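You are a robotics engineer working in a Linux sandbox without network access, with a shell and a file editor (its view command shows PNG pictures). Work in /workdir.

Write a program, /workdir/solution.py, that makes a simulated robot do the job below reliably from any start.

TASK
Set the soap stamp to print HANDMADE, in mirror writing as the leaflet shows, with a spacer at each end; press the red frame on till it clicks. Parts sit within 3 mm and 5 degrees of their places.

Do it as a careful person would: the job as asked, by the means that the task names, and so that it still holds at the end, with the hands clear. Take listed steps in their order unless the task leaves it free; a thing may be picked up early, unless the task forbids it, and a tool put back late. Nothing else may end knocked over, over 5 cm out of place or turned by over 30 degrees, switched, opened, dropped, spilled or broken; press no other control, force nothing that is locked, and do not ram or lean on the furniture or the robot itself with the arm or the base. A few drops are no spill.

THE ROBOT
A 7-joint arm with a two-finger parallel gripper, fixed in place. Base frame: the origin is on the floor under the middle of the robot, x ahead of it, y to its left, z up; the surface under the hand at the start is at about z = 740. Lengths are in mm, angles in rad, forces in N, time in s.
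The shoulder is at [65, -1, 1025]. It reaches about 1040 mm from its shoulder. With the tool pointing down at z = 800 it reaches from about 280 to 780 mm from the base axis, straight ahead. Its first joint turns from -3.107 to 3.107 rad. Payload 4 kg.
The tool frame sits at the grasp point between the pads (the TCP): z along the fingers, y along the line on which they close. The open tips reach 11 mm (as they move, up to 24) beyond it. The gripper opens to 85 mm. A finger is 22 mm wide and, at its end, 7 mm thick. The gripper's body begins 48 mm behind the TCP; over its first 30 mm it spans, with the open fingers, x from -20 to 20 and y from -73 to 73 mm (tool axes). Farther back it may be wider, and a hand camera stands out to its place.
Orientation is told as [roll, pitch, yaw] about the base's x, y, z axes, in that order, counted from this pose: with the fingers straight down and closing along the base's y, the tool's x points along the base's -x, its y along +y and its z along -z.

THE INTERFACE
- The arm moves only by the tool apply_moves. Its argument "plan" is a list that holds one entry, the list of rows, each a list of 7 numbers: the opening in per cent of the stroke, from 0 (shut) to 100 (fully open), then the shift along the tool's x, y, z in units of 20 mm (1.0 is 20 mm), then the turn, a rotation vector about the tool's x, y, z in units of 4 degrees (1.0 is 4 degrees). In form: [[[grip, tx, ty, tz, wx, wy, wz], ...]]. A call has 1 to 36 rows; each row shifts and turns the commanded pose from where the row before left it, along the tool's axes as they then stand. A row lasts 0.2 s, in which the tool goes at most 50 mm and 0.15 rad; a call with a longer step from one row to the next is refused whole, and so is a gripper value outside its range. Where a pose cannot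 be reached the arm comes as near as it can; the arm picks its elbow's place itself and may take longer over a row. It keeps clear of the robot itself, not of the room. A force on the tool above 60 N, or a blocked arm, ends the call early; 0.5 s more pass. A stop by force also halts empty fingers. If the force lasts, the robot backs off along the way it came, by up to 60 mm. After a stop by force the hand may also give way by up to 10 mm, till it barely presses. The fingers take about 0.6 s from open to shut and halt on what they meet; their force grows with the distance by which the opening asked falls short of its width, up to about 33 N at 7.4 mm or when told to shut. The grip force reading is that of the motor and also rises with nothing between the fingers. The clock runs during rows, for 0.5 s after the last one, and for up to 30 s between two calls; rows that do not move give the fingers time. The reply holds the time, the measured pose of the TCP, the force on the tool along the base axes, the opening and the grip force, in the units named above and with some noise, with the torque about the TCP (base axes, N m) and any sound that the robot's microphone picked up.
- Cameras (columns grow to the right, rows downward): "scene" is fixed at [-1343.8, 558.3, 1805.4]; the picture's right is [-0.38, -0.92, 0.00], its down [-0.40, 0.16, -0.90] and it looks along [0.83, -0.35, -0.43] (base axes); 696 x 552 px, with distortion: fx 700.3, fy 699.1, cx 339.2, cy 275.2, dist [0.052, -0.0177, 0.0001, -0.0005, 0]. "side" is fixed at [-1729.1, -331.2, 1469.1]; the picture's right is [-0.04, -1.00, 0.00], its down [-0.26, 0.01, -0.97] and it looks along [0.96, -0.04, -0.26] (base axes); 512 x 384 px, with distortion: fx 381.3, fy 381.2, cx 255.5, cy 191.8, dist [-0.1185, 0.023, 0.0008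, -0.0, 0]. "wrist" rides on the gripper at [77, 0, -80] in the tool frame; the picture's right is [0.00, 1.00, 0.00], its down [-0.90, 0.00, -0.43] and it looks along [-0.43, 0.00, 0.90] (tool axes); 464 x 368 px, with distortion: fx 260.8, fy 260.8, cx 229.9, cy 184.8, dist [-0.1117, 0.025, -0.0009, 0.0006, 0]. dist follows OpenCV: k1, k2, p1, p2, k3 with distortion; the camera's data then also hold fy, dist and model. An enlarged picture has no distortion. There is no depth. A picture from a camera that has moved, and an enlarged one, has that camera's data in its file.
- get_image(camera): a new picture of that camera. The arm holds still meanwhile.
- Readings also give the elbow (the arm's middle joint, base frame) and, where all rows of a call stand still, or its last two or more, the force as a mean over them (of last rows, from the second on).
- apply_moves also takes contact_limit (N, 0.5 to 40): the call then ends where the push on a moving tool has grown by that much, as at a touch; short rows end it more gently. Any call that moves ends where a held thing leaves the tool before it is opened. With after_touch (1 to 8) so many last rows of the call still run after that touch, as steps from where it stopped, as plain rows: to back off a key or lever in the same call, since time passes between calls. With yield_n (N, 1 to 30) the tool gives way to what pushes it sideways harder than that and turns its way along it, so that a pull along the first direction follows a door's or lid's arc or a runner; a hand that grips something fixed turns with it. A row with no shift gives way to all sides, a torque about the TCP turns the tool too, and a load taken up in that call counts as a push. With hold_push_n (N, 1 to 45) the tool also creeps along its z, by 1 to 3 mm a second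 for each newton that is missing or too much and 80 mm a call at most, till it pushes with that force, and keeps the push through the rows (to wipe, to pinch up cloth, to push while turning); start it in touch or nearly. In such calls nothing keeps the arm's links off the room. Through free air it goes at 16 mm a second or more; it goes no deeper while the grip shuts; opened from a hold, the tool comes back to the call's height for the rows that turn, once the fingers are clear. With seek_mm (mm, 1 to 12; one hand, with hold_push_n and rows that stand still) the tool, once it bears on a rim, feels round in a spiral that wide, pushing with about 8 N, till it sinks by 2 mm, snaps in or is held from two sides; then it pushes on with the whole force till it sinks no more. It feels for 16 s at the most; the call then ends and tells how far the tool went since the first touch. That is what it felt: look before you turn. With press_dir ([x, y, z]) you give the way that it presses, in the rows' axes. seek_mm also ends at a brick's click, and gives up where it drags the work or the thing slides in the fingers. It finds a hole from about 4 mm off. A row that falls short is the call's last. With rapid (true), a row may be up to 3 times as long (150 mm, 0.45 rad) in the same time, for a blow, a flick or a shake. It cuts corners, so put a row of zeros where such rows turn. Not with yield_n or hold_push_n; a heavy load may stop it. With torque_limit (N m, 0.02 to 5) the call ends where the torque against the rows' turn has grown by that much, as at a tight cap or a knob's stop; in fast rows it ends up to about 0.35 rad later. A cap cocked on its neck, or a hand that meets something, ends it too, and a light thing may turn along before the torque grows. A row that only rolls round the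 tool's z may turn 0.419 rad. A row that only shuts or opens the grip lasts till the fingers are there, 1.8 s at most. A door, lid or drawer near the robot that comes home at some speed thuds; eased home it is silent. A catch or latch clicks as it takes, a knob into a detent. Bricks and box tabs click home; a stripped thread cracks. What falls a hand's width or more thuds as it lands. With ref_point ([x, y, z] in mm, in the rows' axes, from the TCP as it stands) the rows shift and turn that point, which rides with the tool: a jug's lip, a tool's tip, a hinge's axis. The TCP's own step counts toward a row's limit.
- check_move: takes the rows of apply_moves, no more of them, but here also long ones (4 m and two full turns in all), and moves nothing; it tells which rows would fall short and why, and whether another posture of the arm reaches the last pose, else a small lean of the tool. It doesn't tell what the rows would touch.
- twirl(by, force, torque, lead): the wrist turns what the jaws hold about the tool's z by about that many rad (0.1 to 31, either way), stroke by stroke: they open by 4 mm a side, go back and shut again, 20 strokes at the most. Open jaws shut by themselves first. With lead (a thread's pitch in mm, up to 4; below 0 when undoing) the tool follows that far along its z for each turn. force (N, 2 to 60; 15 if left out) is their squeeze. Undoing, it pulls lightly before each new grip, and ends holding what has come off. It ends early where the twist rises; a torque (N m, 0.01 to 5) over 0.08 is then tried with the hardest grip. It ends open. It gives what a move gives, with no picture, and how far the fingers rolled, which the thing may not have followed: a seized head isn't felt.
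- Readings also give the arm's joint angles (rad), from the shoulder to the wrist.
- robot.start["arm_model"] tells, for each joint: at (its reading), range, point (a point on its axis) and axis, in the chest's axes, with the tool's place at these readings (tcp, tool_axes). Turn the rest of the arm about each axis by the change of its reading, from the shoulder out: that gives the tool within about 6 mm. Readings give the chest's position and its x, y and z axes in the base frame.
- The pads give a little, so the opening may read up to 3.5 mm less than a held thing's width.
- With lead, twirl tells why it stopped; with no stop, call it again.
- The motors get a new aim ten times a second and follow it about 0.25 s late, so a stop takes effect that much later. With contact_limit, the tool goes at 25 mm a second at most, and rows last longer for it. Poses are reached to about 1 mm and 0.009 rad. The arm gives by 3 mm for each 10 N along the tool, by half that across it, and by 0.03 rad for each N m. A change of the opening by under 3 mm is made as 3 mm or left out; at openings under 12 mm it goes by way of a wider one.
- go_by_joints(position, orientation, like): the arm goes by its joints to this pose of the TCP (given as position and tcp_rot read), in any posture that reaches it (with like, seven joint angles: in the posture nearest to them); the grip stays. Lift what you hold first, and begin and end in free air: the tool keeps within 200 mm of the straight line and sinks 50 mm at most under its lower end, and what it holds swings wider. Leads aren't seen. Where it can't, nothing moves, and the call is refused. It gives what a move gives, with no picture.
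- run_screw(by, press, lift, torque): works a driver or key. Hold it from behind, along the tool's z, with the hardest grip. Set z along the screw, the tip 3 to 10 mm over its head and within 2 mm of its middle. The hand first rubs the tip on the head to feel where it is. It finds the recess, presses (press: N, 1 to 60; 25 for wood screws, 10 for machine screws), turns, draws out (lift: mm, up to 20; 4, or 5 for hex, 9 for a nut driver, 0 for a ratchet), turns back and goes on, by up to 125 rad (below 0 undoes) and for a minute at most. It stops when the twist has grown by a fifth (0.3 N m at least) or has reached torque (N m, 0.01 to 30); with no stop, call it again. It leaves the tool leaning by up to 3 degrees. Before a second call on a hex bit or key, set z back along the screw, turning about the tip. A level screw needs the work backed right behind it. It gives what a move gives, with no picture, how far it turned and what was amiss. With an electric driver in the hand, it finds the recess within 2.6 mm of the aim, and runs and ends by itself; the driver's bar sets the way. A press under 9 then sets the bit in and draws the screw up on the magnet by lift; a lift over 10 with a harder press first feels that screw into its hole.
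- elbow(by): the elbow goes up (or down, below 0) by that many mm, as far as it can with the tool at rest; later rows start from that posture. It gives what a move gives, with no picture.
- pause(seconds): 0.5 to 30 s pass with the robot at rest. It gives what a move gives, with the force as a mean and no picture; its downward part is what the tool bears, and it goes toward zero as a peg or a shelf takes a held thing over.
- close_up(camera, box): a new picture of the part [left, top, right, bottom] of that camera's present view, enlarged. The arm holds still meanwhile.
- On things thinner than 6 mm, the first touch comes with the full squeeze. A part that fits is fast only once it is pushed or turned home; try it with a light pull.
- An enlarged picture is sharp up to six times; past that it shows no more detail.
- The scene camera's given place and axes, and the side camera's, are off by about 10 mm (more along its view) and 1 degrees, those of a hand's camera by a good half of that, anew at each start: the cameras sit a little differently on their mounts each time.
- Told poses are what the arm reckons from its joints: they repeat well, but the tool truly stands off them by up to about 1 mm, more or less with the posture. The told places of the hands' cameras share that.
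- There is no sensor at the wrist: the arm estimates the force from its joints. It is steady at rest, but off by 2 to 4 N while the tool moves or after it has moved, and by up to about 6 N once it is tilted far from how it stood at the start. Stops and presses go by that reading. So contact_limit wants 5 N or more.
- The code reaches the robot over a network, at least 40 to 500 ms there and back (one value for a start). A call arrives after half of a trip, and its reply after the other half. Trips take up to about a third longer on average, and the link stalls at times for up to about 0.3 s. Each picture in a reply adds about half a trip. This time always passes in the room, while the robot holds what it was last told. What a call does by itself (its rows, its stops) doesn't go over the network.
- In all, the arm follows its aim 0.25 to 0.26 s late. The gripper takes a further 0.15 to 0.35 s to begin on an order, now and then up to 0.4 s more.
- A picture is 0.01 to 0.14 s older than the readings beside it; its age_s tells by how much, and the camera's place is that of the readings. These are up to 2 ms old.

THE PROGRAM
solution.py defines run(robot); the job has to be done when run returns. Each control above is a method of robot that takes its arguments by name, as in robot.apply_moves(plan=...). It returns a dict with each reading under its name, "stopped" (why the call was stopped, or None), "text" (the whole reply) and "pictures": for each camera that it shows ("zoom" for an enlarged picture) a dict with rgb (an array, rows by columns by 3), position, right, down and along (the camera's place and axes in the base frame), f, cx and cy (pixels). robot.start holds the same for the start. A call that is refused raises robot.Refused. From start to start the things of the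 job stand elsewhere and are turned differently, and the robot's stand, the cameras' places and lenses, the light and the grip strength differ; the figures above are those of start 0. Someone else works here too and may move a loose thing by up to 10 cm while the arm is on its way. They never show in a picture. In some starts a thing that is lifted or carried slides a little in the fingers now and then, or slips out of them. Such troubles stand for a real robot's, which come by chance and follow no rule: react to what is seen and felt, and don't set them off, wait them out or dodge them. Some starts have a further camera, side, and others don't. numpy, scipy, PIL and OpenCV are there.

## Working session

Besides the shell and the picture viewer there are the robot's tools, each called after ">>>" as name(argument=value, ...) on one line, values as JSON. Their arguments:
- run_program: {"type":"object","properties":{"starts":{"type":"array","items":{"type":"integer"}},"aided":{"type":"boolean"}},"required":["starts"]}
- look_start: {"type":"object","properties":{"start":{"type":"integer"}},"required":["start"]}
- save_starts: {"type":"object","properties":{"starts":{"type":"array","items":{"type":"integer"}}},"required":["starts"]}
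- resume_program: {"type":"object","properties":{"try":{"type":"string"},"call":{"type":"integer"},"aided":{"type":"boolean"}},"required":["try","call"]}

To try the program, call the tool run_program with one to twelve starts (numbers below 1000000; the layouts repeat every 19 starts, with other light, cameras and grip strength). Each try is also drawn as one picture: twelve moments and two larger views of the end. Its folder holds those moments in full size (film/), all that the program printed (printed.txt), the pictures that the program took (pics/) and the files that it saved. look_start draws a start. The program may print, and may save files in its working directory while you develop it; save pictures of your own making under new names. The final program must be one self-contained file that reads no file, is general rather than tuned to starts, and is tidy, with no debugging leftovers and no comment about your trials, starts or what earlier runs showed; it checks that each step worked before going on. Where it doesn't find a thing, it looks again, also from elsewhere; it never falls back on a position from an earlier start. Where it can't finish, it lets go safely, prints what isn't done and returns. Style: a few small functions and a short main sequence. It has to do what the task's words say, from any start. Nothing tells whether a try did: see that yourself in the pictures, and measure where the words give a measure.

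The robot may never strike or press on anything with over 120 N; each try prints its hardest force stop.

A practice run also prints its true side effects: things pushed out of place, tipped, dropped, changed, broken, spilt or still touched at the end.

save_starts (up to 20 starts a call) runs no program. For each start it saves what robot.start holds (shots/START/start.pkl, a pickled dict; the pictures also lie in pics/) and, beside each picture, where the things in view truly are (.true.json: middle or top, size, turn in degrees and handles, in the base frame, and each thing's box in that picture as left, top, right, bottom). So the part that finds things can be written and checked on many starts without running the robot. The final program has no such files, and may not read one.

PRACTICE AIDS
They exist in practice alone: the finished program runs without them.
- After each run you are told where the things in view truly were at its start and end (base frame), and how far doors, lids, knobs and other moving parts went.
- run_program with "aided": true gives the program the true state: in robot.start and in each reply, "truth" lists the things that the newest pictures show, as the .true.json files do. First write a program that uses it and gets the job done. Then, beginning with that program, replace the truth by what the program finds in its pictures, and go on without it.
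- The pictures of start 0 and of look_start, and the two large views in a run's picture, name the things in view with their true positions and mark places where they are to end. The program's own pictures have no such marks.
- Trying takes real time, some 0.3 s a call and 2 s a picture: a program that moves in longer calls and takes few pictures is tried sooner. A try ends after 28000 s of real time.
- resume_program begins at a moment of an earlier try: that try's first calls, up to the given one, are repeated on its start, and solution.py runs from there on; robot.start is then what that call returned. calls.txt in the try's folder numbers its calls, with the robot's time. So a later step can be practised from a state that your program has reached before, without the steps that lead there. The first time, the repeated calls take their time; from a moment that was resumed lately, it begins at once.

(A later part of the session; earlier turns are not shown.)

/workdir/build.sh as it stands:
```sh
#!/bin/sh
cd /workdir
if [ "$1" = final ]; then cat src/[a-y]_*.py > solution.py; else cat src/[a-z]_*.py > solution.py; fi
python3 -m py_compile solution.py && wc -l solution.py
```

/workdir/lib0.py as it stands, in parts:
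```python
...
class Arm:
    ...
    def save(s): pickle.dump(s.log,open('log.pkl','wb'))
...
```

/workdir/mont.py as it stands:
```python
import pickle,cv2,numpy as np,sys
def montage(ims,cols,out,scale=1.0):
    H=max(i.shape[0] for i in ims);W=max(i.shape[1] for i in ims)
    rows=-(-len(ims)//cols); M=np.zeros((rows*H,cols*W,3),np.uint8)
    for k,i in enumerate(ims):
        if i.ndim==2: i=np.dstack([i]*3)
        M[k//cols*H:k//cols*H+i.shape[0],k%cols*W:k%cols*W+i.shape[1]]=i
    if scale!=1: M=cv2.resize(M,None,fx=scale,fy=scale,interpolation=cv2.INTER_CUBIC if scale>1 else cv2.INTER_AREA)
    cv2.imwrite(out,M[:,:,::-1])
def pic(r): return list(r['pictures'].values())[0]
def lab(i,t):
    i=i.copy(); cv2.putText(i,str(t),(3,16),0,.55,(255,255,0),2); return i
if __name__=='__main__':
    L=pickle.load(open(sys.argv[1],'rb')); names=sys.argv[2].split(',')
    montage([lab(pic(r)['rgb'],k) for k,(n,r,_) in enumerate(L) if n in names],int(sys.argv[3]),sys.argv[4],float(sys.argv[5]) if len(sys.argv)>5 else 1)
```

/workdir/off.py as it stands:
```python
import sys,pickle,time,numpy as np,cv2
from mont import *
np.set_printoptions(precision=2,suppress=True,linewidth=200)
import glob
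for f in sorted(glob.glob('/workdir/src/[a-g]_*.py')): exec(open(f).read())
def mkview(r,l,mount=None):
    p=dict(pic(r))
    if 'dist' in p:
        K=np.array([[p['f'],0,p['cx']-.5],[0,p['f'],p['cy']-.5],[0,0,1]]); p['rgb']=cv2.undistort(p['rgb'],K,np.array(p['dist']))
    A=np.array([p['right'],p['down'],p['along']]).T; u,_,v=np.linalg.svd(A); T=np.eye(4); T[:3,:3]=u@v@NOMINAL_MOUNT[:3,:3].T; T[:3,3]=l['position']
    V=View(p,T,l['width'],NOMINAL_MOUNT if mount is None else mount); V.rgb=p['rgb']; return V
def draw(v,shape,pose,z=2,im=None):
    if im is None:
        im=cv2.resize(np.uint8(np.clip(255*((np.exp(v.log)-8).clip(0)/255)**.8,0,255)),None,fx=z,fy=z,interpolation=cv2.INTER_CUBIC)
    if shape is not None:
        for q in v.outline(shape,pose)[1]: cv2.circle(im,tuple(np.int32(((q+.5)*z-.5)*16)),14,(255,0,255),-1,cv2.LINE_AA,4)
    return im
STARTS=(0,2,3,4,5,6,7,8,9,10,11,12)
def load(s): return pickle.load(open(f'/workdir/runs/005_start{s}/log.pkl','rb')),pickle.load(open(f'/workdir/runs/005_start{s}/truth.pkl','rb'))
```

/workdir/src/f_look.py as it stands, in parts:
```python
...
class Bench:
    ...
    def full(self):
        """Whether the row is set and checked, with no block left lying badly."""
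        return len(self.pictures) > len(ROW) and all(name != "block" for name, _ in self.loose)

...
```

```bash
cd /workdir && ./build.sh
```

```text
1254 solution.py
```

>>> run_program(starts=[39,28,57,65,40,41,42,43,44,45,49,50])

```text
start 39: the program ran to its end; ended at 815 s after 431 calls; force stops 0; side effects: none; picture: runs/027_start39/film.png
truly, at the start (base frame, mm): steel stamp block middle [518.0, 280.0, 755.0], turned 123.0 degrees; letter e block middle [696.0, 129.0, 756.0], turned -49.0 degrees; letter d block middle [655.0, 94.0, 756.0], turned -49.0 degrees; letter a block middle [710.0, 30.0, 756.0], turned -49.0 degrees; letter m block middle [641.0, 193.0, 756.0], turned -49.0 degrees; letter d block middle [751.0, 65.0, 756.0], turned -49.0 degrees; letter n block middle [600.0, 157.0, 756.0], turned -49.0 degrees; letter a block middle [723.0, 97.0, 756.0], turned -49.0 degrees; letter h block middle [682.0, 62.0, 756.0], turned -49.0 degrees; blank spacer middle [341.0, 457.0, 755.0], turned -34.0 degrees; blank spacer middle [391.0, 424.0, 755.0], turned -34.0 degrees; red keeper frame middle [396.0, 487.0, 749.0], turned -34.0 degrees; letter t block middle [628.0, 126.0, 756.0], turned -49.0 degrees; type tray middle [675.0, 111.0, 745.0], turned -49.0 degrees; letter l block middle [669.0, 161.0, 756.0], turned -49.0 degrees
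truly, at the end (base frame, mm): steel stamp block middle [518.0, 280.0, 755.0], turned 123.0 degrees; letter e block middle [495.0, 317.0, 766.0], turned -57.0 degrees; letter d block middle [501.0, 307.0, 766.0], turned -57.0 degrees; letter a block middle [533.0, 257.0, 766.0], turned -57.0 degrees; letter m block middle [514.0, 287.0, 766.0], turned -57.0 degrees; letter d block middle [520.0, 277.0, 766.0], turned -57.0 degrees; letter n block middle [527.0, 267.0, 766.0], turned -57.0 degrees; letter a block middle [508.0, 297.0, 766.0], turned -57.0 degrees; letter h block middle [540.0, 247.0, 766.0], turned -57.0 degrees; blank spacer middle [547.0, 235.0, 765.0], turned -57.0 degrees; blank spacer middle [488.0, 326.0, 765.0], turned -57.0 degrees; red keeper frame middle [518.0, 280.0, 769.0], turned -57.0 degrees; letter t block middle [628.0, 126.0, 756.0], turned -49.0 degrees; frame tray middle [382.0, 466.0, 745.0], turned -34.0 degrees; type tray middle [675.0, 111.0, 745.0], turned -49.0 degrees; leaflet middle [629.0, 583.0, 873.0], turned -63.0 degrees
Trying again: the frame is not where it was
Trying again: a part slipped out of the fingers

start 28: the program ran to its end; ended at 757 s after 473 calls; force stops 0; side effects: none; picture: runs/027_start28/film.png
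truly, at the start (base frame, mm): steel stamp block middle [456.0, 363.0, 755.0], turned 77.0 degrees; letter e block middle [665.0, 177.0, 756.0], turned -45.0 degrees; letter d block middle [626.0, 139.0, 756.0], turned -45.0 degrees; letter a block middle [686.0, 79.0, 756.0], turned -45.0 degrees; letter m block middle [605.0, 236.0, 756.0], turned -45.0 degrees; letter d block middle [724.0, 117.0, 756.0], turned -45.0 degrees; letter n block middle [567.0, 198.0, 756.0], turned -45.0 degrees; letter a block middle [694.0, 147.0, 756.0], turned -45.0 degrees; letter h block middle [656.0, 109.0, 756.0], turned -45.0 degrees; blank spacer middle [279.0, 522.0, 755.0], turned -33.0 degrees; blank spacer middle [330.0, 490.0, 755.0], turned -33.0 degrees; red keeper frame middle [334.0, 552.0, 749.0], turned -33.0 degrees; letter t block middle [597.0, 168.0, 756.0], turned -45.0 degrees; type tray middle [645.0, 158.0, 745.0], turned -45.0 degrees; letter l block middle [635.0, 206.0, 756.0], turned -45.0 degrees
truly, at the end (base frame, mm): steel stamp block middle [456.0, 364.0, 755.0], turned 77.0 degrees; letter e block middle [466.0, 405.0, 766.0], turned -103.0 degrees; letter d block middle [463.0, 394.0, 766.0], turned -103.0 degrees; letter a block middle [450.0, 336.0, 766.0], turned -103.0 degrees; letter m block middle [458.0, 371.0, 766.0], turned -103.0 degrees; letter d block middle [455.0, 359.0, 766.0], turned -103.0 degrees; letter n block middle [453.0, 348.0, 766.0], turned -103.0 degrees; letter a block middle [461.0, 382.0, 766.0], turned -103.0 degrees; letter h block middle [447.0, 324.0, 766.0], turned -103.0 degrees; blank spacer middle [443.0, 311.0, 765.0], turned -103.0 degrees; blank spacer middle [468.0, 417.0, 765.0], turned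 -103.0 degrees; red keeper frame middle [456.0, 364.0, 769.0], turned -103.0 degrees; frame tray middle [321.0, 531.0, 745.0], turned -33.0 degrees; letter l block middle [635.0, 206.0, 756.0], turned -45.0 degrees; letter t block middle [597.0, 168.0, 756.0], turned -45.0 degrees; leaflet middle [717.0, 522.0, 873.0], turned -61.0 degrees
Trying again: a part slipped out of the fingers
Trying again: a part slipped out of the fingers

start 57: the program ran to its end; ended at 642 s after 386 calls; force stops 0; side effects: none; picture: runs/027_start57/film.png
truly, at the start (base frame, mm): steel stamp block middle [389.0, 411.0, 755.0], turned 54.0 degrees; letter e block middle [568.0, 228.0, 756.0], turned -34.0 degrees; letter d block middle [538.0, 183.0, 756.0], turned -34.0 degrees; letter a block middle [608.0, 136.0, 756.0], turned -34.0 degrees; letter m block middle [499.0, 274.0, 756.0], turned -34.0 degrees; letter d block middle [638.0, 181.0, 756.0], turned -34.0 degrees; letter n block middle [469.0, 230.0, 756.0], turned -34.0 degrees; letter a block middle [603.0, 204.0, 756.0], turned -34.0 degrees; letter h block middle [573.0, 159.0, 756.0], turned -34.0 degrees; blank spacer middle [167.0, 492.0, 755.0], turned -50.0 degrees; blank spacer middle [206.0, 446.0, 755.0], turned -50.0 degrees; red keeper frame middle [228.0, 505.0, 749.0], turned -50.0 degrees; letter t block middle [503.0, 206.0, 756.0], turned -34.0 degrees; wing nut middle [750.0, 114.0, 758.0], turned -135.0 degrees; type tray middle [553.0, 205.0, 745.0], turned -34.0 degrees; wing nut middle [786.0, 78.0, 758.0], turned -135.0 degrees
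truly, at the end (base frame, mm): steel stamp block middle [389.0, 411.0, 755.0], turned 54.0 degrees; letter e block middle [415.0, 445.0, 766.0], turned -126.0 degrees; letter d block middle [408.0, 436.0, 766.0], turned -126.0 degrees; letter a block middle [373.0, 388.0, 766.0], turned -126.0 degrees; letter m block middle [394.0, 417.0, 766.0], turned -126.0 degrees; letter d block middle [387.0, 407.0, 766.0], turned -126.0 degrees; letter n block middle [380.0, 398.0, 766.0], turned -126.0 degrees; letter a block middle [401.0, 426.0, 766.0], turned -126.0 degrees; letter h block middle [366.0, 378.0, 766.0], turned -126.0 degrees; blank spacer middle [358.0, 368.0, 765.0], turned -126.0 degrees; blank spacer middle [422.0, 455.0, 765.0], turned -126.0 degrees; red keeper frame middle [389.0, 411.0, 769.0], turned -126.0 degrees; frame tray middle [209.0, 489.0, 745.0], turned -50.0 degrees; leaflet middle [558.0, 587.0, 873.0], turned -38.0 degrees; letter l block middle [534.0, 251.0, 756.0], turned -34.0 degrees; letter t block middle [503.0, 206.0, 756.0], turned -34.0 degrees
Trying again: the spacer is not where it was

start 65: the program ran to its end; ended at 664 s after 369 calls; force stops 0; side effects: none; picture: runs/027_start65/film.png
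truly, at the start (base frame, mm): steel stamp block middle [455.0, 543.0, 755.0], turned -166.0 degrees; letter e block middle [623.0, 343.0, 756.0], turned -51.0 degrees; letter d block middle [581.0, 308.0, 756.0], turned -51.0 degrees; letter a block middle [634.0, 243.0, 756.0], turned -51.0 degrees; letter m block middle [570.0, 408.0, 756.0], turned -51.0 degrees; letter d block middle [676.0, 278.0, 756.0], turned -51.0 degrees; letter n block middle [528.0, 374.0, 756.0], turned -51.0 degrees; letter a block middle [649.0, 310.0, 756.0], turned -51.0 degrees; letter h block middle [607.0, 276.0, 756.0], turned -51.0 degrees; blank spacer middle [248.0, 663.0, 755.0], turned -30.0 degrees; blank spacer middle [300.0, 632.0, 755.0], turned -30.0 degrees; red keeper frame middle [302.0, 695.0, 749.0], turned -30.0 degrees
truly, at the end (base frame, mm): steel stamp block middle [454.0, 543.0, 755.0], turned -166.0 degrees; letter e block middle [413.0, 532.0, 766.0], turned 14.0 degrees; letter d block middle [424.0, 535.0, 766.0], turned 14.0 degrees; letter a block middle [482.0, 550.0, 766.0], turned 14.0 degrees; letter m block middle [447.0, 541.0, 766.0], turned 14.0 degrees; letter d block middle [459.0, 544.0, 766.0], turned 14.0 degrees; letter n block middle [470.0, 547.0, 766.0], turned 14.0 degrees; letter a block middle [436.0, 538.0, 766.0], turned 14.0 degrees; letter h block middle [493.0, 553.0, 766.0], turned 14.0 degrees; blank spacer middle [506.0, 556.0, 765.0], turned 14.0 degrees; blank spacer middle [401.0, 529.0, 765.0], turned 14.0 degrees; red keeper frame middle [454.0, 543.0, 769.0], turned 14.0 degrees; letter t block middle [554.0, 341.0, 756.0], turned -51.0 degrees

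start 40: the program ran to its end; ended at 543 s after 386 calls; force stops 0; side effects: none; picture: runs/027_start40/film.png
truly, at the start (base frame, mm): steel stamp block middle [486.0, 402.0, 755.0], turned 48.0 degrees; letter e block middle [660.0, 253.0, 756.0], turned -45.0 degrees; letter d block middle [622.0, 215.0, 756.0], turned -45.0 degrees; letter a block middle [682.0, 156.0, 756.0], turned -45.0 degrees; letter m block middle [601.0, 313.0, 756.0], turned -45.0 degrees; letter d block middle [720.0, 194.0, 756.0], turned -45.0 degrees; letter n block middle [563.0, 274.0, 756.0], turned -45.0 degrees; letter a block middle [690.0, 223.0, 756.0], turned -45.0 degrees; letter h block middle [652.0, 185.0, 756.0], turned -45.0 degrees; blank spacer middle [257.0, 534.0, 755.0], turned -50.0 degrees; blank spacer middle [295.0, 487.0, 755.0], turned -50.0 degrees; red keeper frame middle [318.0, 546.0, 749.0], turned -50.0 degrees; frame tray middle [299.0, 530.0, 745.0], turned -50.0 degrees
truly, at the end (base frame, mm): steel stamp block middle [488.0, 405.0, 755.0], turned 48.0 degrees; letter e block middle [517.0, 436.0, 766.0], turned -132.0 degrees; letter d block middle [509.0, 428.0, 766.0], turned -132.0 degrees; letter a block middle [470.0, 383.0, 766.0], turned -132.0 degrees; letter m block middle [493.0, 410.0, 766.0], turned -132.0 degrees; letter d block middle [486.0, 401.0, 766.0], turned -132.0 degrees; letter n block middle [478.0, 392.0, 766.0], turned -132.0 degrees; letter a block middle [501.0, 419.0, 766.0], turned -132.0 degrees; letter h block middle [462.0, 374.0, 766.0], turned -132.0 degrees; blank spacer middle [453.0, 364.0, 765.0], turned -132.0 degrees; blank spacer middle [525.0, 445.0, 765.0],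 turned -132.0 degrees; red keeper frame middle [488.0, 405.0, 769.0], turned -131.0 degrees; letter l block middle [631.0, 283.0, 756.0], turned -45.0 degrees; letter t block middle [593.0, 245.0, 756.0], turned -45.0 degrees; frame tray middle [299.0, 530.0, 745.0], turned -50.0 degrees; type tray middle [641.0, 234.0, 745.0], turned -45.0 degrees

start 41: the program ran to its end; ended at 526 s after 376 calls; force stops 0; side effects: none; picture: runs/027_start41/film.png
truly, at the start (base frame, mm): steel stamp block middle [515.0, 426.0, 755.0], turned 120.0 degrees; letter e block middle [674.0, 251.0, 756.0], turned -45.0 degrees; letter d block middle [636.0, 212.0, 756.0], turned -45.0 degrees; letter a block middle [696.0, 153.0, 756.0], turned -45.0 degrees; letter m block middle [615.0, 310.0, 756.0], turned -45.0 degrees; letter d block middle [734.0, 191.0, 756.0], turned -45.0 degrees; letter n block middle [577.0, 272.0, 756.0], turned -45.0 degrees; letter a block middle [704.0, 221.0, 756.0], turned -45.0 degrees; letter h block middle [666.0, 183.0, 756.0], turned -45.0 degrees; blank spacer middle [230.0, 560.0, 755.0], turned -44.0 degrees; blank spacer middle [273.0, 518.0, 755.0], turned -44.0 degrees; red keeper frame middle [290.0, 579.0, 749.0], turned -44.0 degrees; letter t block middle [607.0, 242.0, 756.0], turned -45.0 degrees; type tray middle [655.0, 231.0, 745.0], turned -45.0 degrees; letter l block middle [645.0, 280.0, 756.0], turned -45.0 degrees
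truly, at the end (base frame, mm): steel stamp block middle [515.0, 426.0, 755.0], turned 120.0 degrees; letter e block middle [494.0, 463.0, 766.0], turned -60.0 degrees; letter d block middle [500.0, 453.0, 766.0], turned -60.0 degrees; letter a block middle [530.0, 402.0, 766.0], turned -60.0 degrees; letter m block middle [512.0, 432.0, 766.0], turned -60.0 degrees; letter d block middle [518.0, 422.0, 766.0], turned -60.0 degrees; letter n block middle [524.0, 412.0, 766.0], turned -60.0 degrees; letter a block middle [506.0, 443.0, 766.0], turned -60.0 degrees; letter h block middle [535.0, 391.0, 766.0], turned -60.0 degrees; blank spacer middle [542.0, 379.0, 765.0], turned -60.0 degrees; blank spacer middle [488.0, 473.0, 765.0], turned -60.0 degrees; red keeper frame middle [515.0, 426.0, 769.0], turned -60.0 degrees; letter l block middle [645.0, 280.0, 756.0], turned -45.0 degrees; letter t block middle [607.0, 242.0, 756.0], turned -45.0 degrees; leaflet middle [702.0, 609.0, 873.0], turned -47.0 degrees; type tray middle [655.0, 231.0, 745.0], turned -45.0 degrees

start 42: the program ran to its end; ended at 579 s after 395 calls; force stops 0; side effects: none; picture: runs/027_start42/film.png
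truly, at the start (base frame, mm): steel stamp block middle [441.0, 374.0, 755.0], turned -125.0 degrees; letter e block middle [621.0, 130.0, 756.0], turned -54.0 degrees; letter d block middle [577.0, 98.0, 756.0], turned -54.0 degrees; letter a block middle [626.0, 30.0, 756.0], turned -54.0 degrees; letter m block middle [572.0, 198.0, 756.0], turned -54.0 degrees; letter d block middle [670.0, 61.0, 756.0], turned -54.0 degrees; letter n block middle [528.0, 167.0, 756.0], turned -54.0 degrees; letter a block middle [645.0, 95.0, 756.0], turned -54.0 degrees; letter h block middle [601.0, 64.0, 756.0], turned -54.0 degrees; blank spacer middle [211.0, 477.0, 755.0], turned -35.0 degrees; blank spacer middle [260.0, 442.0, 755.0], turned -35.0 degrees; red keeper frame middle [267.0, 504.0, 749.0], turned -35.0 degrees; frame tray middle [253.0, 484.0, 745.0], turned -35.0 degrees; letter t block middle [553.0, 132.0, 756.0], turned -54.0 degrees; letter l block middle [597.0, 164.0, 756.0], turned -54.0 degrees
truly, at the end (base frame, mm): steel stamp block middle [441.0, 374.0, 755.0], turned -125.0 degrees; letter e block middle [466.0, 409.0, 766.0], turned -125.0 degrees; letter d block middle [459.0, 400.0, 766.0], turned -125.0 degrees; letter a block middle [425.0, 351.0, 766.0], turned -125.0 degrees; letter m block middle [446.0, 380.0, 766.0], turned -125.0 degrees; letter d block middle [439.0, 370.0, 766.0], turned -125.0 degrees; letter n block middle [432.0, 361.0, 766.0], turned -125.0 degrees; letter a block middle [453.0, 390.0, 766.0], turned -125.0 degrees; letter h block middle [418.0, 342.0, 766.0], turned -125.0 degrees; blank spacer middle [410.0, 330.0, 765.0], turned -125.0 degrees; blank spacer middle [473.0, 419.0, 765.0], turned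 -125.0 degrees; red keeper frame middle [441.0, 374.0, 769.0], turned -125.0 degrees; leaflet middle [617.0, 553.0, 873.0], turned -41.0 degrees; frame tray middle [253.0, 484.0, 745.0], turned -35.0 degrees; letter l block middle [597.0, 164.0, 756.0], turned -54.0 degrees; letter t block middle [553.0, 132.0, 756.0], turned -54.0 degrees
Trying again: a part slipped out of the fingers

start 43: the program ran to its end; ended at 630 s after 386 calls; force stops 0; side effects: none; picture: runs/027_start43/film.png
truly, at the start (base frame, mm): steel stamp block middle [540.0, 348.0, 755.0], turned -34.0 degrees; letter e block middle [701.0, 143.0, 756.0], turned -48.0 degrees; letter d block middle [661.0, 106.0, 756.0], turned -48.0 degrees; letter a block middle [717.0, 44.0, 756.0], turned -48.0 degrees; letter m block middle [644.0, 205.0, 756.0], turned -48.0 degrees; letter d block middle [757.0, 81.0, 756.0], turned -48.0 degrees; letter n block middle [604.0, 168.0, 756.0], turned -48.0 degrees; letter a block middle [729.0, 112.0, 756.0], turned -48.0 degrees; letter h block middle [689.0, 75.0, 756.0], turned -48.0 degrees; blank spacer middle [308.0, 465.0, 755.0], turned -24.0 degrees; blank spacer middle [362.0, 441.0, 755.0], turned -24.0 degrees; red keeper frame middle [357.0, 503.0, 749.0], turned -24.0 degrees; letter t block middle [632.0, 137.0, 756.0], turned -48.0 degrees; type tray middle [681.0, 124.0, 745.0], turned -48.0 degrees; letter l block middle [672.0, 174.0, 756.0], turned -48.0 degrees
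truly, at the end (base frame, mm): steel stamp block middle [540.0, 348.0, 755.0], turned -34.0 degrees; letter e block middle [505.0, 372.0, 766.0], turned -34.0 degrees; letter d block middle [515.0, 366.0, 766.0], turned -35.0 degrees; letter a block middle [564.0, 332.0, 766.0], turned -35.0 degrees; letter m block middle [535.0, 352.0, 766.0], turned -35.0 degrees; letter d block middle [544.0, 346.0, 766.0], turned -35.0 degrees; letter n block middle [554.0, 339.0, 766.0], turned -35.0 degrees; letter a block middle [525.0, 359.0, 766.0], turned -35.0 degrees; letter h block middle [574.0, 326.0, 766.0], turned -35.0 degrees; blank spacer middle [495.0, 379.0, 765.0], turned -34.0 degrees; blank spacer middle [586.0, 318.0, 765.0], turned -34.0 degrees; red keeper frame middle [540.0, 348.0, 769.0], turned -34.0 degrees; leaflet middle [730.0, 515.0, 873.0], turned -43.0 degrees; letter l block middle [672.0, 174.0, 756.0], turned -48.0 degrees; letter t block middle [632.0, 137.0, 756.0], turned -48.0 degrees; frame tray middle [350.0, 485.0, 745.0], turned -24.0 degrees

start 44: the program ran to its end; ended at 386 s after 162 calls; force stops 0; side effects: none; picture: runs/027_start44/film.png
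truly, at the start (base frame, mm): steel stamp block middle [438.0, 405.0, 755.0], turned 64.0 degrees; letter e block middle [589.0, 256.0, 756.0], turned -37.0 degrees; letter d block middle [556.0, 213.0, 756.0], turned -37.0 degrees; letter a block middle [623.0, 162.0, 756.0], turned -37.0 degrees; letter m block middle [522.0, 307.0, 756.0], turned -37.0 degrees; letter d block middle [656.0, 205.0, 756.0], turned -37.0 degrees; letter n block middle [490.0, 264.0, 756.0], turned -37.0 degrees; letter a block middle [623.0, 230.0, 756.0], turned -37.0 degrees; letter h block middle [590.0, 187.0, 756.0], turned -37.0 degrees; blank spacer middle [196.0, 551.0, 755.0], turned -62.0 degrees; blank spacer middle [224.0, 498.0, 755.0], turned -62.0 degrees; red keeper frame middle [258.0, 551.0, 749.0], turned -62.0 degrees; frame tray middle [236.0, 539.0, 745.0], turned -62.0 degrees; letter t block middle [523.0, 238.0, 756.0], turned -37.0 degrees
truly, at the end (base frame, mm): steel stamp block middle [438.0, 405.0, 755.0], turned 64.0 degrees; letter e block middle [589.0, 256.0, 756.0], turned -37.0 degrees; letter d block middle [556.0, 213.0, 756.0], turned -37.0 degrees; letter m block middle [522.0, 307.0, 756.0], turned -37.0 degrees; letter n block middle [490.0, 264.0, 756.0], turned -37.0 degrees; letter a block middle [623.0, 230.0, 756.0], turned -37.0 degrees; letter h block middle [590.0, 187.0, 756.0], turned -37.0 degrees; blank spacer middle [196.0, 551.0, 755.0], turned -62.0 degrees; blank spacer middle [224.0, 498.0, 755.0], turned -62.0 degrees; red keeper frame middle [258.0, 551.0, 749.0], turned -62.0 degrees; washcloth middle [77.0, 737.0, 761.0], its own corners [[149.0, 730.0, 743.0], [45.0, 711.0, 743.0], [-54.0, 768.0, 749.0],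 [162.0, 829.0, 745.0]], 40% lying open; frame tray middle [236.0, 539.0, 745.0], turned -62.0 degrees
Not done: no loose spacer was found; 0 of 10 blocks are set and the frame is not on

start 45: the program ran to its end; ended at 585 s after 383 calls; force stops 0; side effects: none; picture: runs/027_start45/film.png
truly, at the start (base frame, mm): steel stamp block middle [468.0, 321.0, 755.0], turned 38.0 degrees; letter e block middle [658.0, 174.0, 756.0], turned -53.0 degrees; letter d block middle [615.0, 141.0, 756.0], turned -53.0 degrees; letter a block middle [666.0, 75.0, 756.0], turned -53.0 degrees; letter m block middle [607.0, 241.0, 756.0], turned -53.0 degrees; letter d block middle [709.0, 108.0, 756.0], turned -53.0 degrees; letter n block middle [564.0, 208.0, 756.0], turned -53.0 degrees; letter a block middle [684.0, 141.0, 756.0], turned -53.0 degrees; letter h block middle [641.0, 108.0, 756.0], turned -53.0 degrees; blank spacer middle [303.0, 484.0, 755.0], turned -36.0 degrees; blank spacer middle [351.0, 448.0, 755.0], turned -36.0 degrees; red keeper frame middle [359.0, 511.0, 749.0], turned -36.0 degrees; frame tray middle [345.0, 490.0, 745.0], turned -36.0 degrees; letter t block middle [590.0, 175.0, 756.0], turned -53.0 degrees
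truly, at the end (base frame, mm): steel stamp block middle [468.0, 321.0, 755.0], turned 38.0 degrees; letter e block middle [502.0, 348.0, 766.0], turned -141.0 degrees; letter d block middle [492.0, 340.0, 766.0], turned -141.0 degrees; letter a block middle [446.0, 303.0, 766.0], turned -141.0 degrees; letter m block middle [474.0, 325.0, 766.0], turned -141.0 degrees; letter d block middle [465.0, 318.0, 766.0], turned -141.0 degrees; letter n block middle [456.0, 310.0, 766.0], turned -141.0 degrees; letter a block middle [483.0, 333.0, 766.0], turned -141.0 degrees; letter h block middle [437.0, 296.0, 766.0], turned -141.0 degrees; blank spacer middle [426.0, 288.0, 765.0], turned -141.0 degrees; blank spacer middle [511.0, 355.0, 765.0], turned -142.0 degrees; red keeper frame middle [468.0, 321.0, 769.0], turned -141.0 degrees; letter t block middle [590.0, 175.0, 756.0], turned -53.0 degrees; letter l block middle [632.0, 208.0, 756.0], turned -53.0 degrees; frame tray middle [345.0, 490.0, 745.0], turned -36.0 degrees; type tray middle [637.0, 158.0, 745.0], turned -53.0 degrees
Trying again: the spacer is not where it was

start 49: the program ran to its end; ended at 581 s after 390 calls; force stops 0; side effects: none; picture: runs/027_start49/film.png
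truly, at the start (base frame, mm): steel stamp block middle [530.0, 426.0, 755.0], turned -35.0 degrees; letter e block middle [698.0, 281.0, 756.0], turned -44.0 degrees; letter d block middle [660.0, 242.0, 756.0], turned -44.0 degrees; letter a block middle [721.0, 184.0, 756.0], turned -44.0 degrees; letter m block middle [637.0, 340.0, 756.0], turned -44.0 degrees; letter d block middle [758.0, 223.0, 756.0], turned -44.0 degrees; letter n block middle [600.0, 301.0, 756.0], turned -44.0 degrees; letter a block middle [728.0, 252.0, 756.0], turned -44.0 degrees; letter h block middle [690.0, 213.0, 756.0], turned -44.0 degrees; blank spacer middle [304.0, 551.0, 755.0], turned -8.0 degrees; blank spacer middle [363.0, 542.0, 755.0], turned -8.0 degrees; red keeper frame middle [341.0, 601.0, 749.0], turned -8.0 degrees; letter t block middle [630.0, 272.0, 756.0], turned -44.0 degrees; letter l block middle [667.0, 310.0, 756.0], turned -44.0 degrees; type tray middle [679.0, 262.0, 745.0], turned -44.0 degrees; frame tray middle [338.0, 576.0, 745.0], turned -8.0 degrees
truly, at the end (base frame, mm): steel stamp block middle [466.0, 352.0, 755.0], turned -43.0 degrees; letter e block middle [435.0, 381.0, 766.0], turned -43.0 degrees; letter d block middle [443.0, 373.0, 766.0], turned -43.0 degrees; letter a block middle [487.0, 333.0, 766.0], turned -43.0 degrees; letter m block middle [461.0, 357.0, 766.0], turned -43.0 degrees; letter d block middle [469.0, 349.0, 766.0], turned -43.0 degrees; letter n block middle [478.0, 341.0, 766.0], turned -43.0 degrees; letter a block middle [452.0, 365.0, 766.0], turned -43.0 degrees; letter h block middle [495.0, 325.0, 766.0], turned -43.0 degrees; blank spacer middle [505.0, 316.0, 765.0], turned -43.0 degrees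; blank spacer middle [425.0, 389.0, 765.0], turned -43.0 degrees; red keeper frame middle [466.0, 352.0, 769.0], turned -43.0 degrees; letter t block middle [630.0, 272.0, 756.0], turned -44.0 degrees; letter l block middle [667.0, 310.0, 756.0], turned -44.0 degrees; type tray middle [679.0, 262.0, 745.0], turned -44.0 degrees; frame tray middle [338.0, 577.0, 745.0], turned -8.0 degrees

start 50: the program ran to its end; ended at 614 s after 373 calls; force stops 0; side effects: none; picture: runs/027_start50/film.png
truly, at the start (base frame, mm): steel stamp block middle [459.0, 481.0, 755.0], turned -173.0 degrees; letter e block middle [653.0, 315.0, 756.0], turned -50.0 degrees; letter d block middle [612.0, 280.0, 756.0], turned -50.0 degrees; letter a block middle [666.0, 216.0, 756.0], turned -50.0 degrees; letter m block middle [599.0, 379.0, 756.0], turned -50.0 degrees; letter d block middle [708.0, 251.0, 756.0], turned -50.0 degrees; letter n block middle [558.0, 344.0, 756.0], turned -50.0 degrees; letter a block middle [680.0, 283.0, 756.0], turned -50.0 degrees; letter h block middle [639.0, 248.0, 756.0], turned -50.0 degrees; blank spacer middle [279.0, 629.0, 755.0], turned -16.0 degrees; blank spacer middle [337.0, 612.0, 755.0], turned -16.0 degrees; red keeper frame middle [323.0, 673.0, 749.0], turned -16.0 degrees
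truly, at the end (base frame, mm): steel stamp block middle [458.0, 480.0, 755.0], turned -173.0 degrees; letter e block middle [416.0, 475.0, 766.0], turned 7.0 degrees; letter d block middle [427.0, 476.0, 766.0], turned 7.0 degrees; letter a block middle [486.0, 483.0, 766.0], turned 7.0 degrees; letter m block middle [451.0, 479.0, 766.0], turned 7.0 degrees; letter d block middle [463.0, 481.0, 766.0], turned 7.0 degrees; letter n block middle [474.0, 482.0, 766.0], turned 7.0 degrees; letter a block middle [439.0, 478.0, 766.0], turned 7.0 degrees; letter h block middle [498.0, 485.0, 766.0], turned 7.0 degrees; blank spacer middle [512.0, 486.0, 765.0], turned 7.0 degrees; blank spacer middle [404.0, 473.0, 765.0], turned 7.0 degrees; red keeper frame middle [458.0, 480.0, 769.0], turned 7.0 degrees; letter t block middle [585.0, 312.0, 756.0], turned -50.0 degrees; letter l block middle [626.0, 347.0, 756.0], turned -50.0 degrees; frame tray middle [316.0, 649.0, 745.0], turned -16.0 degrees; type tray middle [633.0, 298.0, 745.0], turned -50.0 degrees
```

```bash
cd /workdir && grep -a "read_block\|MOUNT\|TRI\|settle" runs/027_start44/dbg.txt | cut -c1-170 | head -70; cat ov.py
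```

```text
[4] < settle (v4) stamp [434.27 412.08 764.     0.     0.    64.  ] = ([434.98 410.7  764.     0.     0.    63.82] 0.74)
[27] MOUNT [-2.46  2.32 -1.83 -0.95 -0.01 -0.16] [ 438.16  404.52  763.1    -0.     -0.   -115.94]
[29] < settle (v29) stamp [ 438.16  404.52  763.1    -0.     -0.   -115.94] = ([ 438.44  404.08  763.1    -0.     -0.   -115.93] 0.82)
[80] TRI [74, 76, 78, 80] [521.78 306.6  754.15] tilt 0 score 0.73
[81] < read_block v81 [521.76 306.59 743.15   0.     0.     0.  ] 2 = (M [522.01 306.09 743.15   0.     0.   -37.  ])
[103] TRI [96, 99, 101, 103] [522.55 238.02 754.46] tilt 1 score 0.76
[104] < read_block v104 [522.51 238.17 743.46   0.     0.     0.  ] 2 = (T [522.76 237.92 743.46   0.     0.   -37.  ])
[110] TRI [97, 106, 108, 110] [556.06 212.68 754.15] tilt 0 score 0.78
[111] < read_block v111 [556.03 212.75 743.15   0.     0.     0.  ] 2 = (D [556.03 212.5  743.15   0.     0.   -37.  ])
[133] TRI [124, 129, 131, 133] [588.95 255.72 754.29] tilt 0 score 0.77
[134] < read_block v134 [589.   255.65 743.3    0.     0.     0.  ] 2 = (E [589.  255.4 743.3   0.    0.  -37. ])
[140] TRI [125, 136, 138, 140] [622.24 230.4  754.1 ] tilt 0 score 0.77
[141] < read_block v141 [622.19 230.43 743.1    0.     0.     0.  ] 2 = (A [622.44 230.23 743.1    0.     0.   -37.  ])
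[147] TRI [126, 143, 145, 147] [555.61 281.18 753.59] tilt 1 score 0.79
[148] < read_block v148 [555.58 281.   742.6    0.     0.     0.  ] 2 = (L [555.83 281.55 742.6    0.     0.   -37.  ])
[154] TRI [127, 150, 152, 154] [655.76 205.13 754.02] tilt 1 score 0.78
[155] < read_block v155 [655.86 205.14 743.02   0.     0.     0.  ] 2 = (D [655.86 204.89 743.02   0.     0.   -37.  ])
from off import *
def rec(d):
    R=pickle.load(open(f'/workdir/runs/{d}/rec.pkl','rb')); V={}
    for r in R:
        if r[0]=='view': V[r[1]]=r
    return R,V
def getview(V,i,mount=None):
    _,_,p,tool,w,m=V[i]; v=View(p,tool,w,m if mount is None else mount); v.id=i; return v
if __name__=='__main__':
    R,V=rec(sys.argv[1]); ids=[int(x) for x in sys.argv[2].split(',')]; ims=[]
    for i in ids:
        F=[r for r in R if r[0]=='fit' and r[1]==i]; v=getview(V,i)
        im=draw(v,None,None,1)
        if F: im=draw(v,SHAPES[F[-1][2]],F[-1][3],1,im)
        ims.append(lab(im,f'{i}'+(f' {F[-1][2]} {F[-1][4]:.2f}' if F else '')))
    montage(ims,min(4,len(ims)),'v/a.png')
```

```bash
cd /workdir && grep -a "best_spot" runs/027_start44/dbg.txt | cut -c1-170 | head -50; python3 ov.py 027_start44 31,33,35,37,39,41,43,45; cat off.py
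```

```text
[3] < best_spot v3 764.00 (160 52) = ([434.27 412.08 764.     0.     0.    64.  ] 1.00)
[31] < best_spot v31 759.10 (13 13) = ([447.49 164.01 759.1    0.     0.     0.  ] 0.25)
[33] < best_spot v33 759.10 (13 13) = ([390.33 260.   759.1    0.     0.     0.  ] 0.25)
[35] < best_spot v35 759.10 (13 13) = ([523.61 310.83 759.1    0.     0.     0.  ] 0.61)
[37] < best_spot v37 759.10 (13 13) = ([598.85 633.64 759.1    0.     0.     0.  ] 0.29)
[39] < best_spot v39 759.10 (13 13) = ([767.16  17.32 759.1    0.     0.     0.  ] 0.25)
[41] < best_spot v41 759.10 (13 13) = ([ 92.46 833.5  759.1    0.     0.     0.  ] 0.30)
[43] < best_spot v43 759.10 (13 13) = ([430.63 152.79 759.1    0.     0.     0.  ] 0.15)
[45] < best_spot v45 759.10 (13 13) = ([752.59 -51.14 759.1    0.     0.     0.  ] 0.32)
[47] < best_spot v47 759.10 (13 13) = ([598.62 413.92 759.1    0.     0.     0.  ] 0.72)
[47] < best_spot v47 759.10 (13 13) = ([640.62 415.92 759.1    0.     0.     0.  ] 0.81)
[47] < best_spot v47 759.10 (13 13) = ([218.62 493.92 759.1    0.     0.     0.  ] 0.58)
[49] < best_spot v49 759.10 (13 13) = ([518.93 234.39 759.1    0.     0.     0.  ] 0.55)
[51] < best_spot v51 759.10 (13 13) = ([495.01 313.55 759.1    0.     0.     0.  ] 0.70)
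[51] < best_spot v51 759.10 (13 13) = ([383.01 731.55 759.1    0.     0.     0.  ] 0.67)
[53] < best_spot v53 759.10 (13 13) = ([430.15 147.05 759.1    0.     0.     0.  ] 0.15)
[55] < best_spot v55 759.10 (13 13) = ([ 10.64 655.22 759.1    0.     0.     0.  ] 0.37)
[57] < best_spot v57 759.10 (13 13) = ([501.25 156.69 759.1    0.     0.     0.  ] 0.24)
[59] < best_spot v59 759.10 (13 13) = ([132.39 435.04 759.1    0.     0.     0.  ] 0.25)
[61] < best_spot v61 759.10 (13 13) = ([486.76 262.14 759.1    0.     0.     0.  ] 0.65)
[63] < best_spot v63 759.10 (13 13) = ([174.91 713.85 759.1    0.     0.     0.  ] 0.26)
[65] < best_spot v65 759.10 (13 13) = ([ 842.4  -114.25  759.1     0.      0.      0.  ] 0.28)
[67] < best_spot v67 759.10 (13 13) = ([207.41 780.04 759.1    0.     0.     0.  ] 0.31)
[69] < best_spot v69 752.10 (13 13) = ([445.96 157.95 752.1    0.     0.     0.  ] 0.25)
[71] < best_spot v71 752.10 (13 13) = ([391.65 253.76 752.1    0.     0.     0.  ] 0.25)
[73] < best_spot v73 752.10 (13 13) = ([526.07 310.09 752.1    0.     0.     0.  ] 0.61)
[74] < best_spot v73 752.10 (13 13) = ([522.07 334.09 752.1    0.     0.     0.  ] 0.35)
[83] < best_spot v83 752.10 (13 13) = ([488.89 309.18 752.1    0.     0.     0.  ] 0.29)
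[85] < best_spot v85 752.10 (13 13) = ([780.54 -17.31 752.1    0.     0.     0.  ] 0.26)
[87] < best_spot v87 752.10 (13 13) = ([ 94.79 840.17 752.1    0.     0.     0.  ] 0.31)
[89] < best_spot v89 752.10 (13 13) = ([427.12 153.5  752.1    0.     0.     0.  ] 0.15)
[91] < best_spot v91 752.10 (13 13) = ([753.44 -81.88 752.1    0.     0.     0.  ] 0.44)
[93] < best_spot v93 752.10 (13 13) = ([610.21 413.76 752.1    0.     0.     0.  ] 0.73)
[93] < best_spot v93 752.10 (13 13) = ([642.21 415.76 752.1    0.     0.     0.  ] 0.87)
[93] < best_spot v93 752.10 (13 13) = ([220.21 495.76 752.1    0.     0.     0.  ] 0.57)
[93] < best_spot v93 752.10 (13 13) = ([192.21 549.76 752.1    0.     0.     0.  ] 0.56)
[93] < best_spot v93 752.10 (13 13) = ([644.21  75.76 752.1    0.     0.     0.  ] 0.35)
[95] < best_spot v95 752.10 (13 13) = ([520.19 233.99 752.1    0.     0.     0.  ] 0.55)
[96] < best_spot v95 752.10 (13 13) = ([552.19 209.99 752.1    0.     0.     0.  ] 0.58)
[97] < best_spot v95 752.10 (13 13) = ([662.19 207.99 752.1    0.     0.     0.  ] 0.55)
[97] < best_spot v95 752.10 (13 13) = ([664.19 227.99 752.1    0.     0.     0.  ] 0.29)
[113] < best_spot v113 752.10 (13 13) = ([390.63 745.72 752.1    0.     0.     0.  ] 0.74)
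[113] < best_spot v113 752.10 (13 13) = ([498.63 565.72 752.1    0.     0.     0.  ] 0.67)
[113] < best_spot v113 752.10 (13 13) = ([192.63 549.72 752.1    0.     0.     0.  ] 0.62)
[113] < best_spot v113 752.10 (13 13) = ([474.63 265.72 752.1    0.     0.     0.  ] 0.57)
[113] < best_spot v113 752.10 (13 13) = ([480.63 595.72 752.1    0.     0.     0.  ] 0.55)
[113] < best_spot v113 752.10 (13 13) = ([498.63 619.72 752.1    0.     0.     0.  ] 0.68)
[113] < best_spot v113 752.10 (13 13) = ([220.63 495.72 752.1    0.     0.     0.  ] 0.54)
[113] < best_spot v113 752.10 (13 13) = ([480.63 289.72 752.1    0.     0.     0.  ] 0.35)
[115] < best_spot v115 752.10 (13 13) = ([429.68 147.09 752.1    0.     0.     0.  ] 0.15)
import sys,pickle,time,numpy as np,cv2
from mont import *
np.set_printoptions(precision=2,suppress=True,linewidth=200)
import glob
for f in sorted(glob.glob('/workdir/src/[a-g]_*.py')): exec(open(f).read())
def mkview(r,l,mount=None):
    p=dict(pic(r))
    if 'dist' in p:
        K=np.array([[p['f'],0,p['cx']-.5],[0,p['f'],p['cy']-.5],[0,0,1]]); p['rgb']=cv2.undistort(p['rgb'],K,np.array(p['dist']))
    A=np.array([p['right'],p['down'],p['along']]).T; u,_,v=np.linalg.svd(A); T=np.eye(4); T[:3,:3]=u@v@NOMINAL_MOUNT[:3,:3].T; T[:3,3]=l['position']
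    V=View(p,T,l['width'],NOMINAL_MOUNT if mount is None else mount); V.rgb=p['rgb']; return V
def draw(v,shape,pose,z=2,im=None):
    if im is None:
        im=cv2.resize(np.uint8(np.clip(255*((np.exp(v.log)-8).clip(0)/255)**.8,0,255)),None,fx=z,fy=z,interpolation=cv2.INTER_CUBIC)
    if shape is not None:
        for q in v.outline(shape,pose)[1]: cv2.circle(im,tuple(np.int32(((q+.5)*z-.5)*16)),14,(255,0,255),-1,cv2.LINE_AA,4)
    return im
STARTS=(0,2,3,4,5,6,7,8,9,10,11,12)
def load(s): return pickle.load(open(f'/workdir/runs/005_start{s}/log.pkl','rb')),pickle.load(open(f'/workdir/runs/005_start{s}/truth.pkl','rb'))
```

View /workdir/v/a.png

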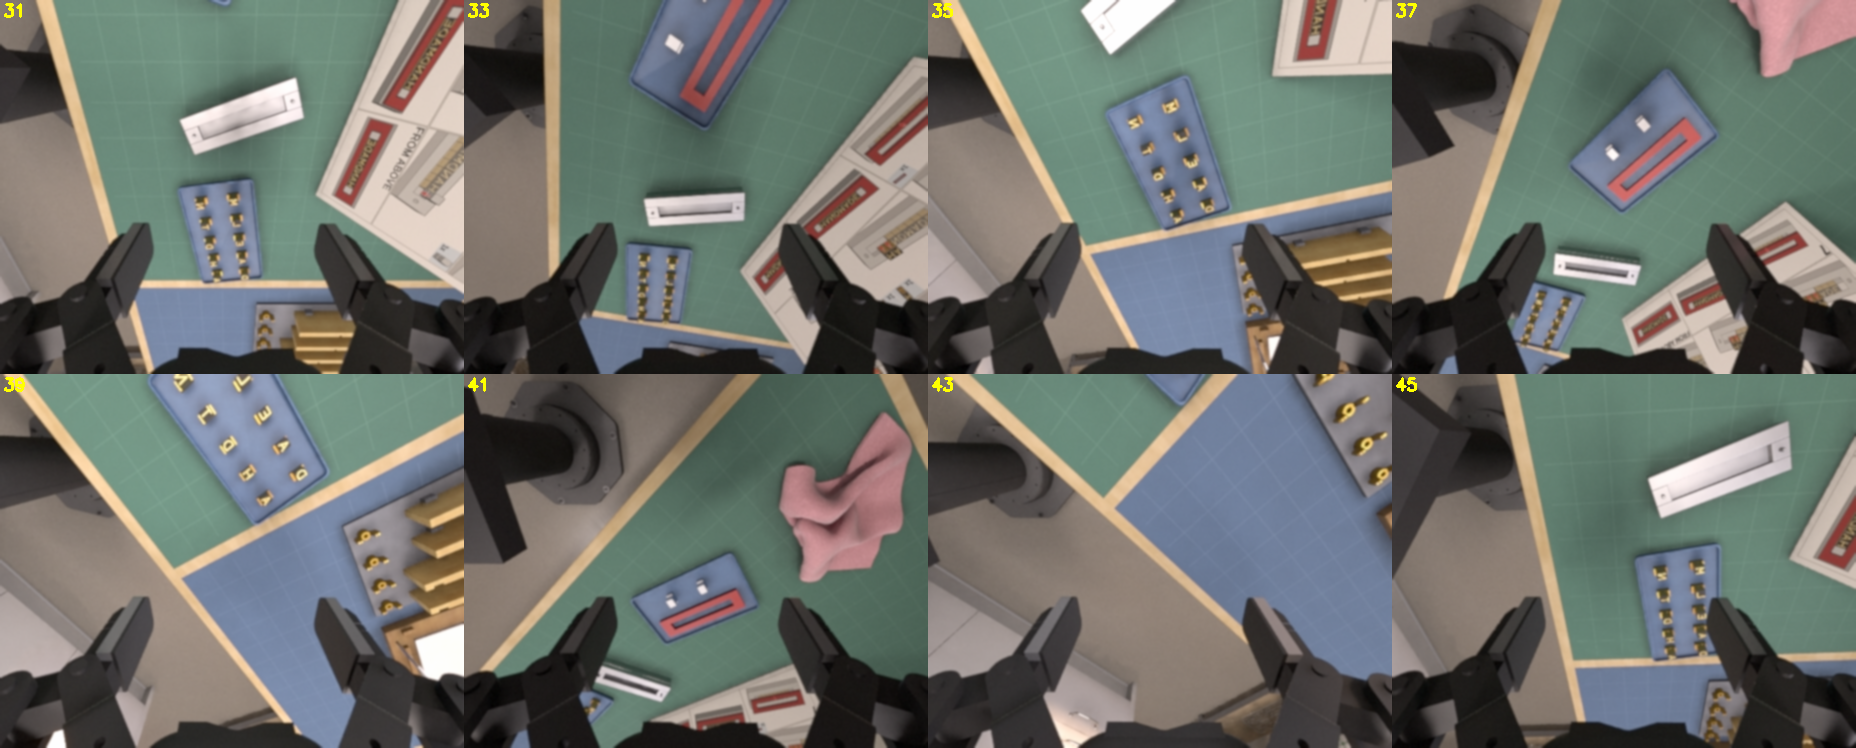

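```bash
cd /workdir && cat > col.py <<'E'
import pickle, numpy as np, os, json, cv2
np.set_printoptions(precision=2, suppress=True, linewidth=200)
rows=[]
for s in sorted(int(d) for d in os.listdir('shots')):
    r=pickle.load(open(f'shots/{s}/start.pkl','rb')); p=r['pictures']['wrist']
    L=np.log(cv2.GaussianBlur(np.float32(p['rgb']),(0,0),0.8)+8); t=L[...,::2]-L[...,1:2]
    T={}
    for e in json.load(open(f'shots/{s}/pics/000_wrist.true.json'))['things']: T.setdefault(e['name'],e)
    def inbox(n):
        m=np.zeros(L.shape[:2],bool)
        if n in T: l,a,rr,b=T[n]['box']; m[max(a,0):max(b,0),max(l,0):max(rr,0)]=1
        return m
    ok=(L[...,1]>3.6)
    def med(m): return np.median(t[m],axis=0) if m.sum()>60 else np.full(2,np.nan)
    mat=ok&(t[...,0]<-0.15)&(t[...,1]<0.0)
    tray=ok&(inbox('type tray')|inbox('frame tray'))&(t[...,1]>0.12)
    st=inbox('steel stamp block')&ok&(L[...,1]<5.5)&(t[...,0]>med(mat)[0]/2)
    fr=inbox('red keeper frame')&(t[...,0]>0.3)
    hand=np.zeros_like(ok); hand[300:,:]=1; hand&=L[...,1]<4.3
    rows.append(np.r_[s,med(mat),med(tray),med(st),med(fr),np.exp(np.median(L[mat][:,1]))-8 if mat.sum() else np.nan, med(hand)])
rows=np.array(rows); np.save('v/col.npy',rows)
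print('start mat tray steel frame matG hand')
for r in rows[np.argsort(-np.nan_to_num(rows[:,1],nan=-9))]: print(int(r[0]), r[1:3], r[3:5], r[5:7], r[7:9], '%.0f'%r[9], r[10:], 'tray-mat %.2f steel-mat %.2f'%(r[3]-r[1], r[5]-r[1]))
E
python3 col.py; grep -n "tint(" src/[a-g]*.py | cut -c1-170
```

```text
src/c_view.py:62:        self.log[(mask > 0) & (tint(self.log)[..., 0] < 0.45)] = 3, 4, 3
src/c_view.py:72:def tint(colours):
src/d_find.py:20:    warmth = np.where(shown, tint(colours)[..., 0], -0.15)
src/d_find.py:36:    tints = cv2.blur(tint(colours), (3, 3))
src/d_find.py:76:    red, blue = tint(sample(view.log, view.project(carry(pose, [grid(4, 1) + (0, 0, 22)])))).mean((0, 1))Traceback (most recent call last):
  File "/workdir/col.py", line 18, in <module>
    fr=inbox('red keeper frame')&(t[...,0]>0.3)
       ~~~~~^^^^^^^^^^^^^^^^^^^^
  File "/workdir/col.py", line 11, in inbox
    if n in T: l,a,rr,b=T[n]['box']; m[max(a,0):max(b,0),max(l,0):max(rr,0)]=1
                        ~~~~^^^^^^^
KeyError: 'box'
```

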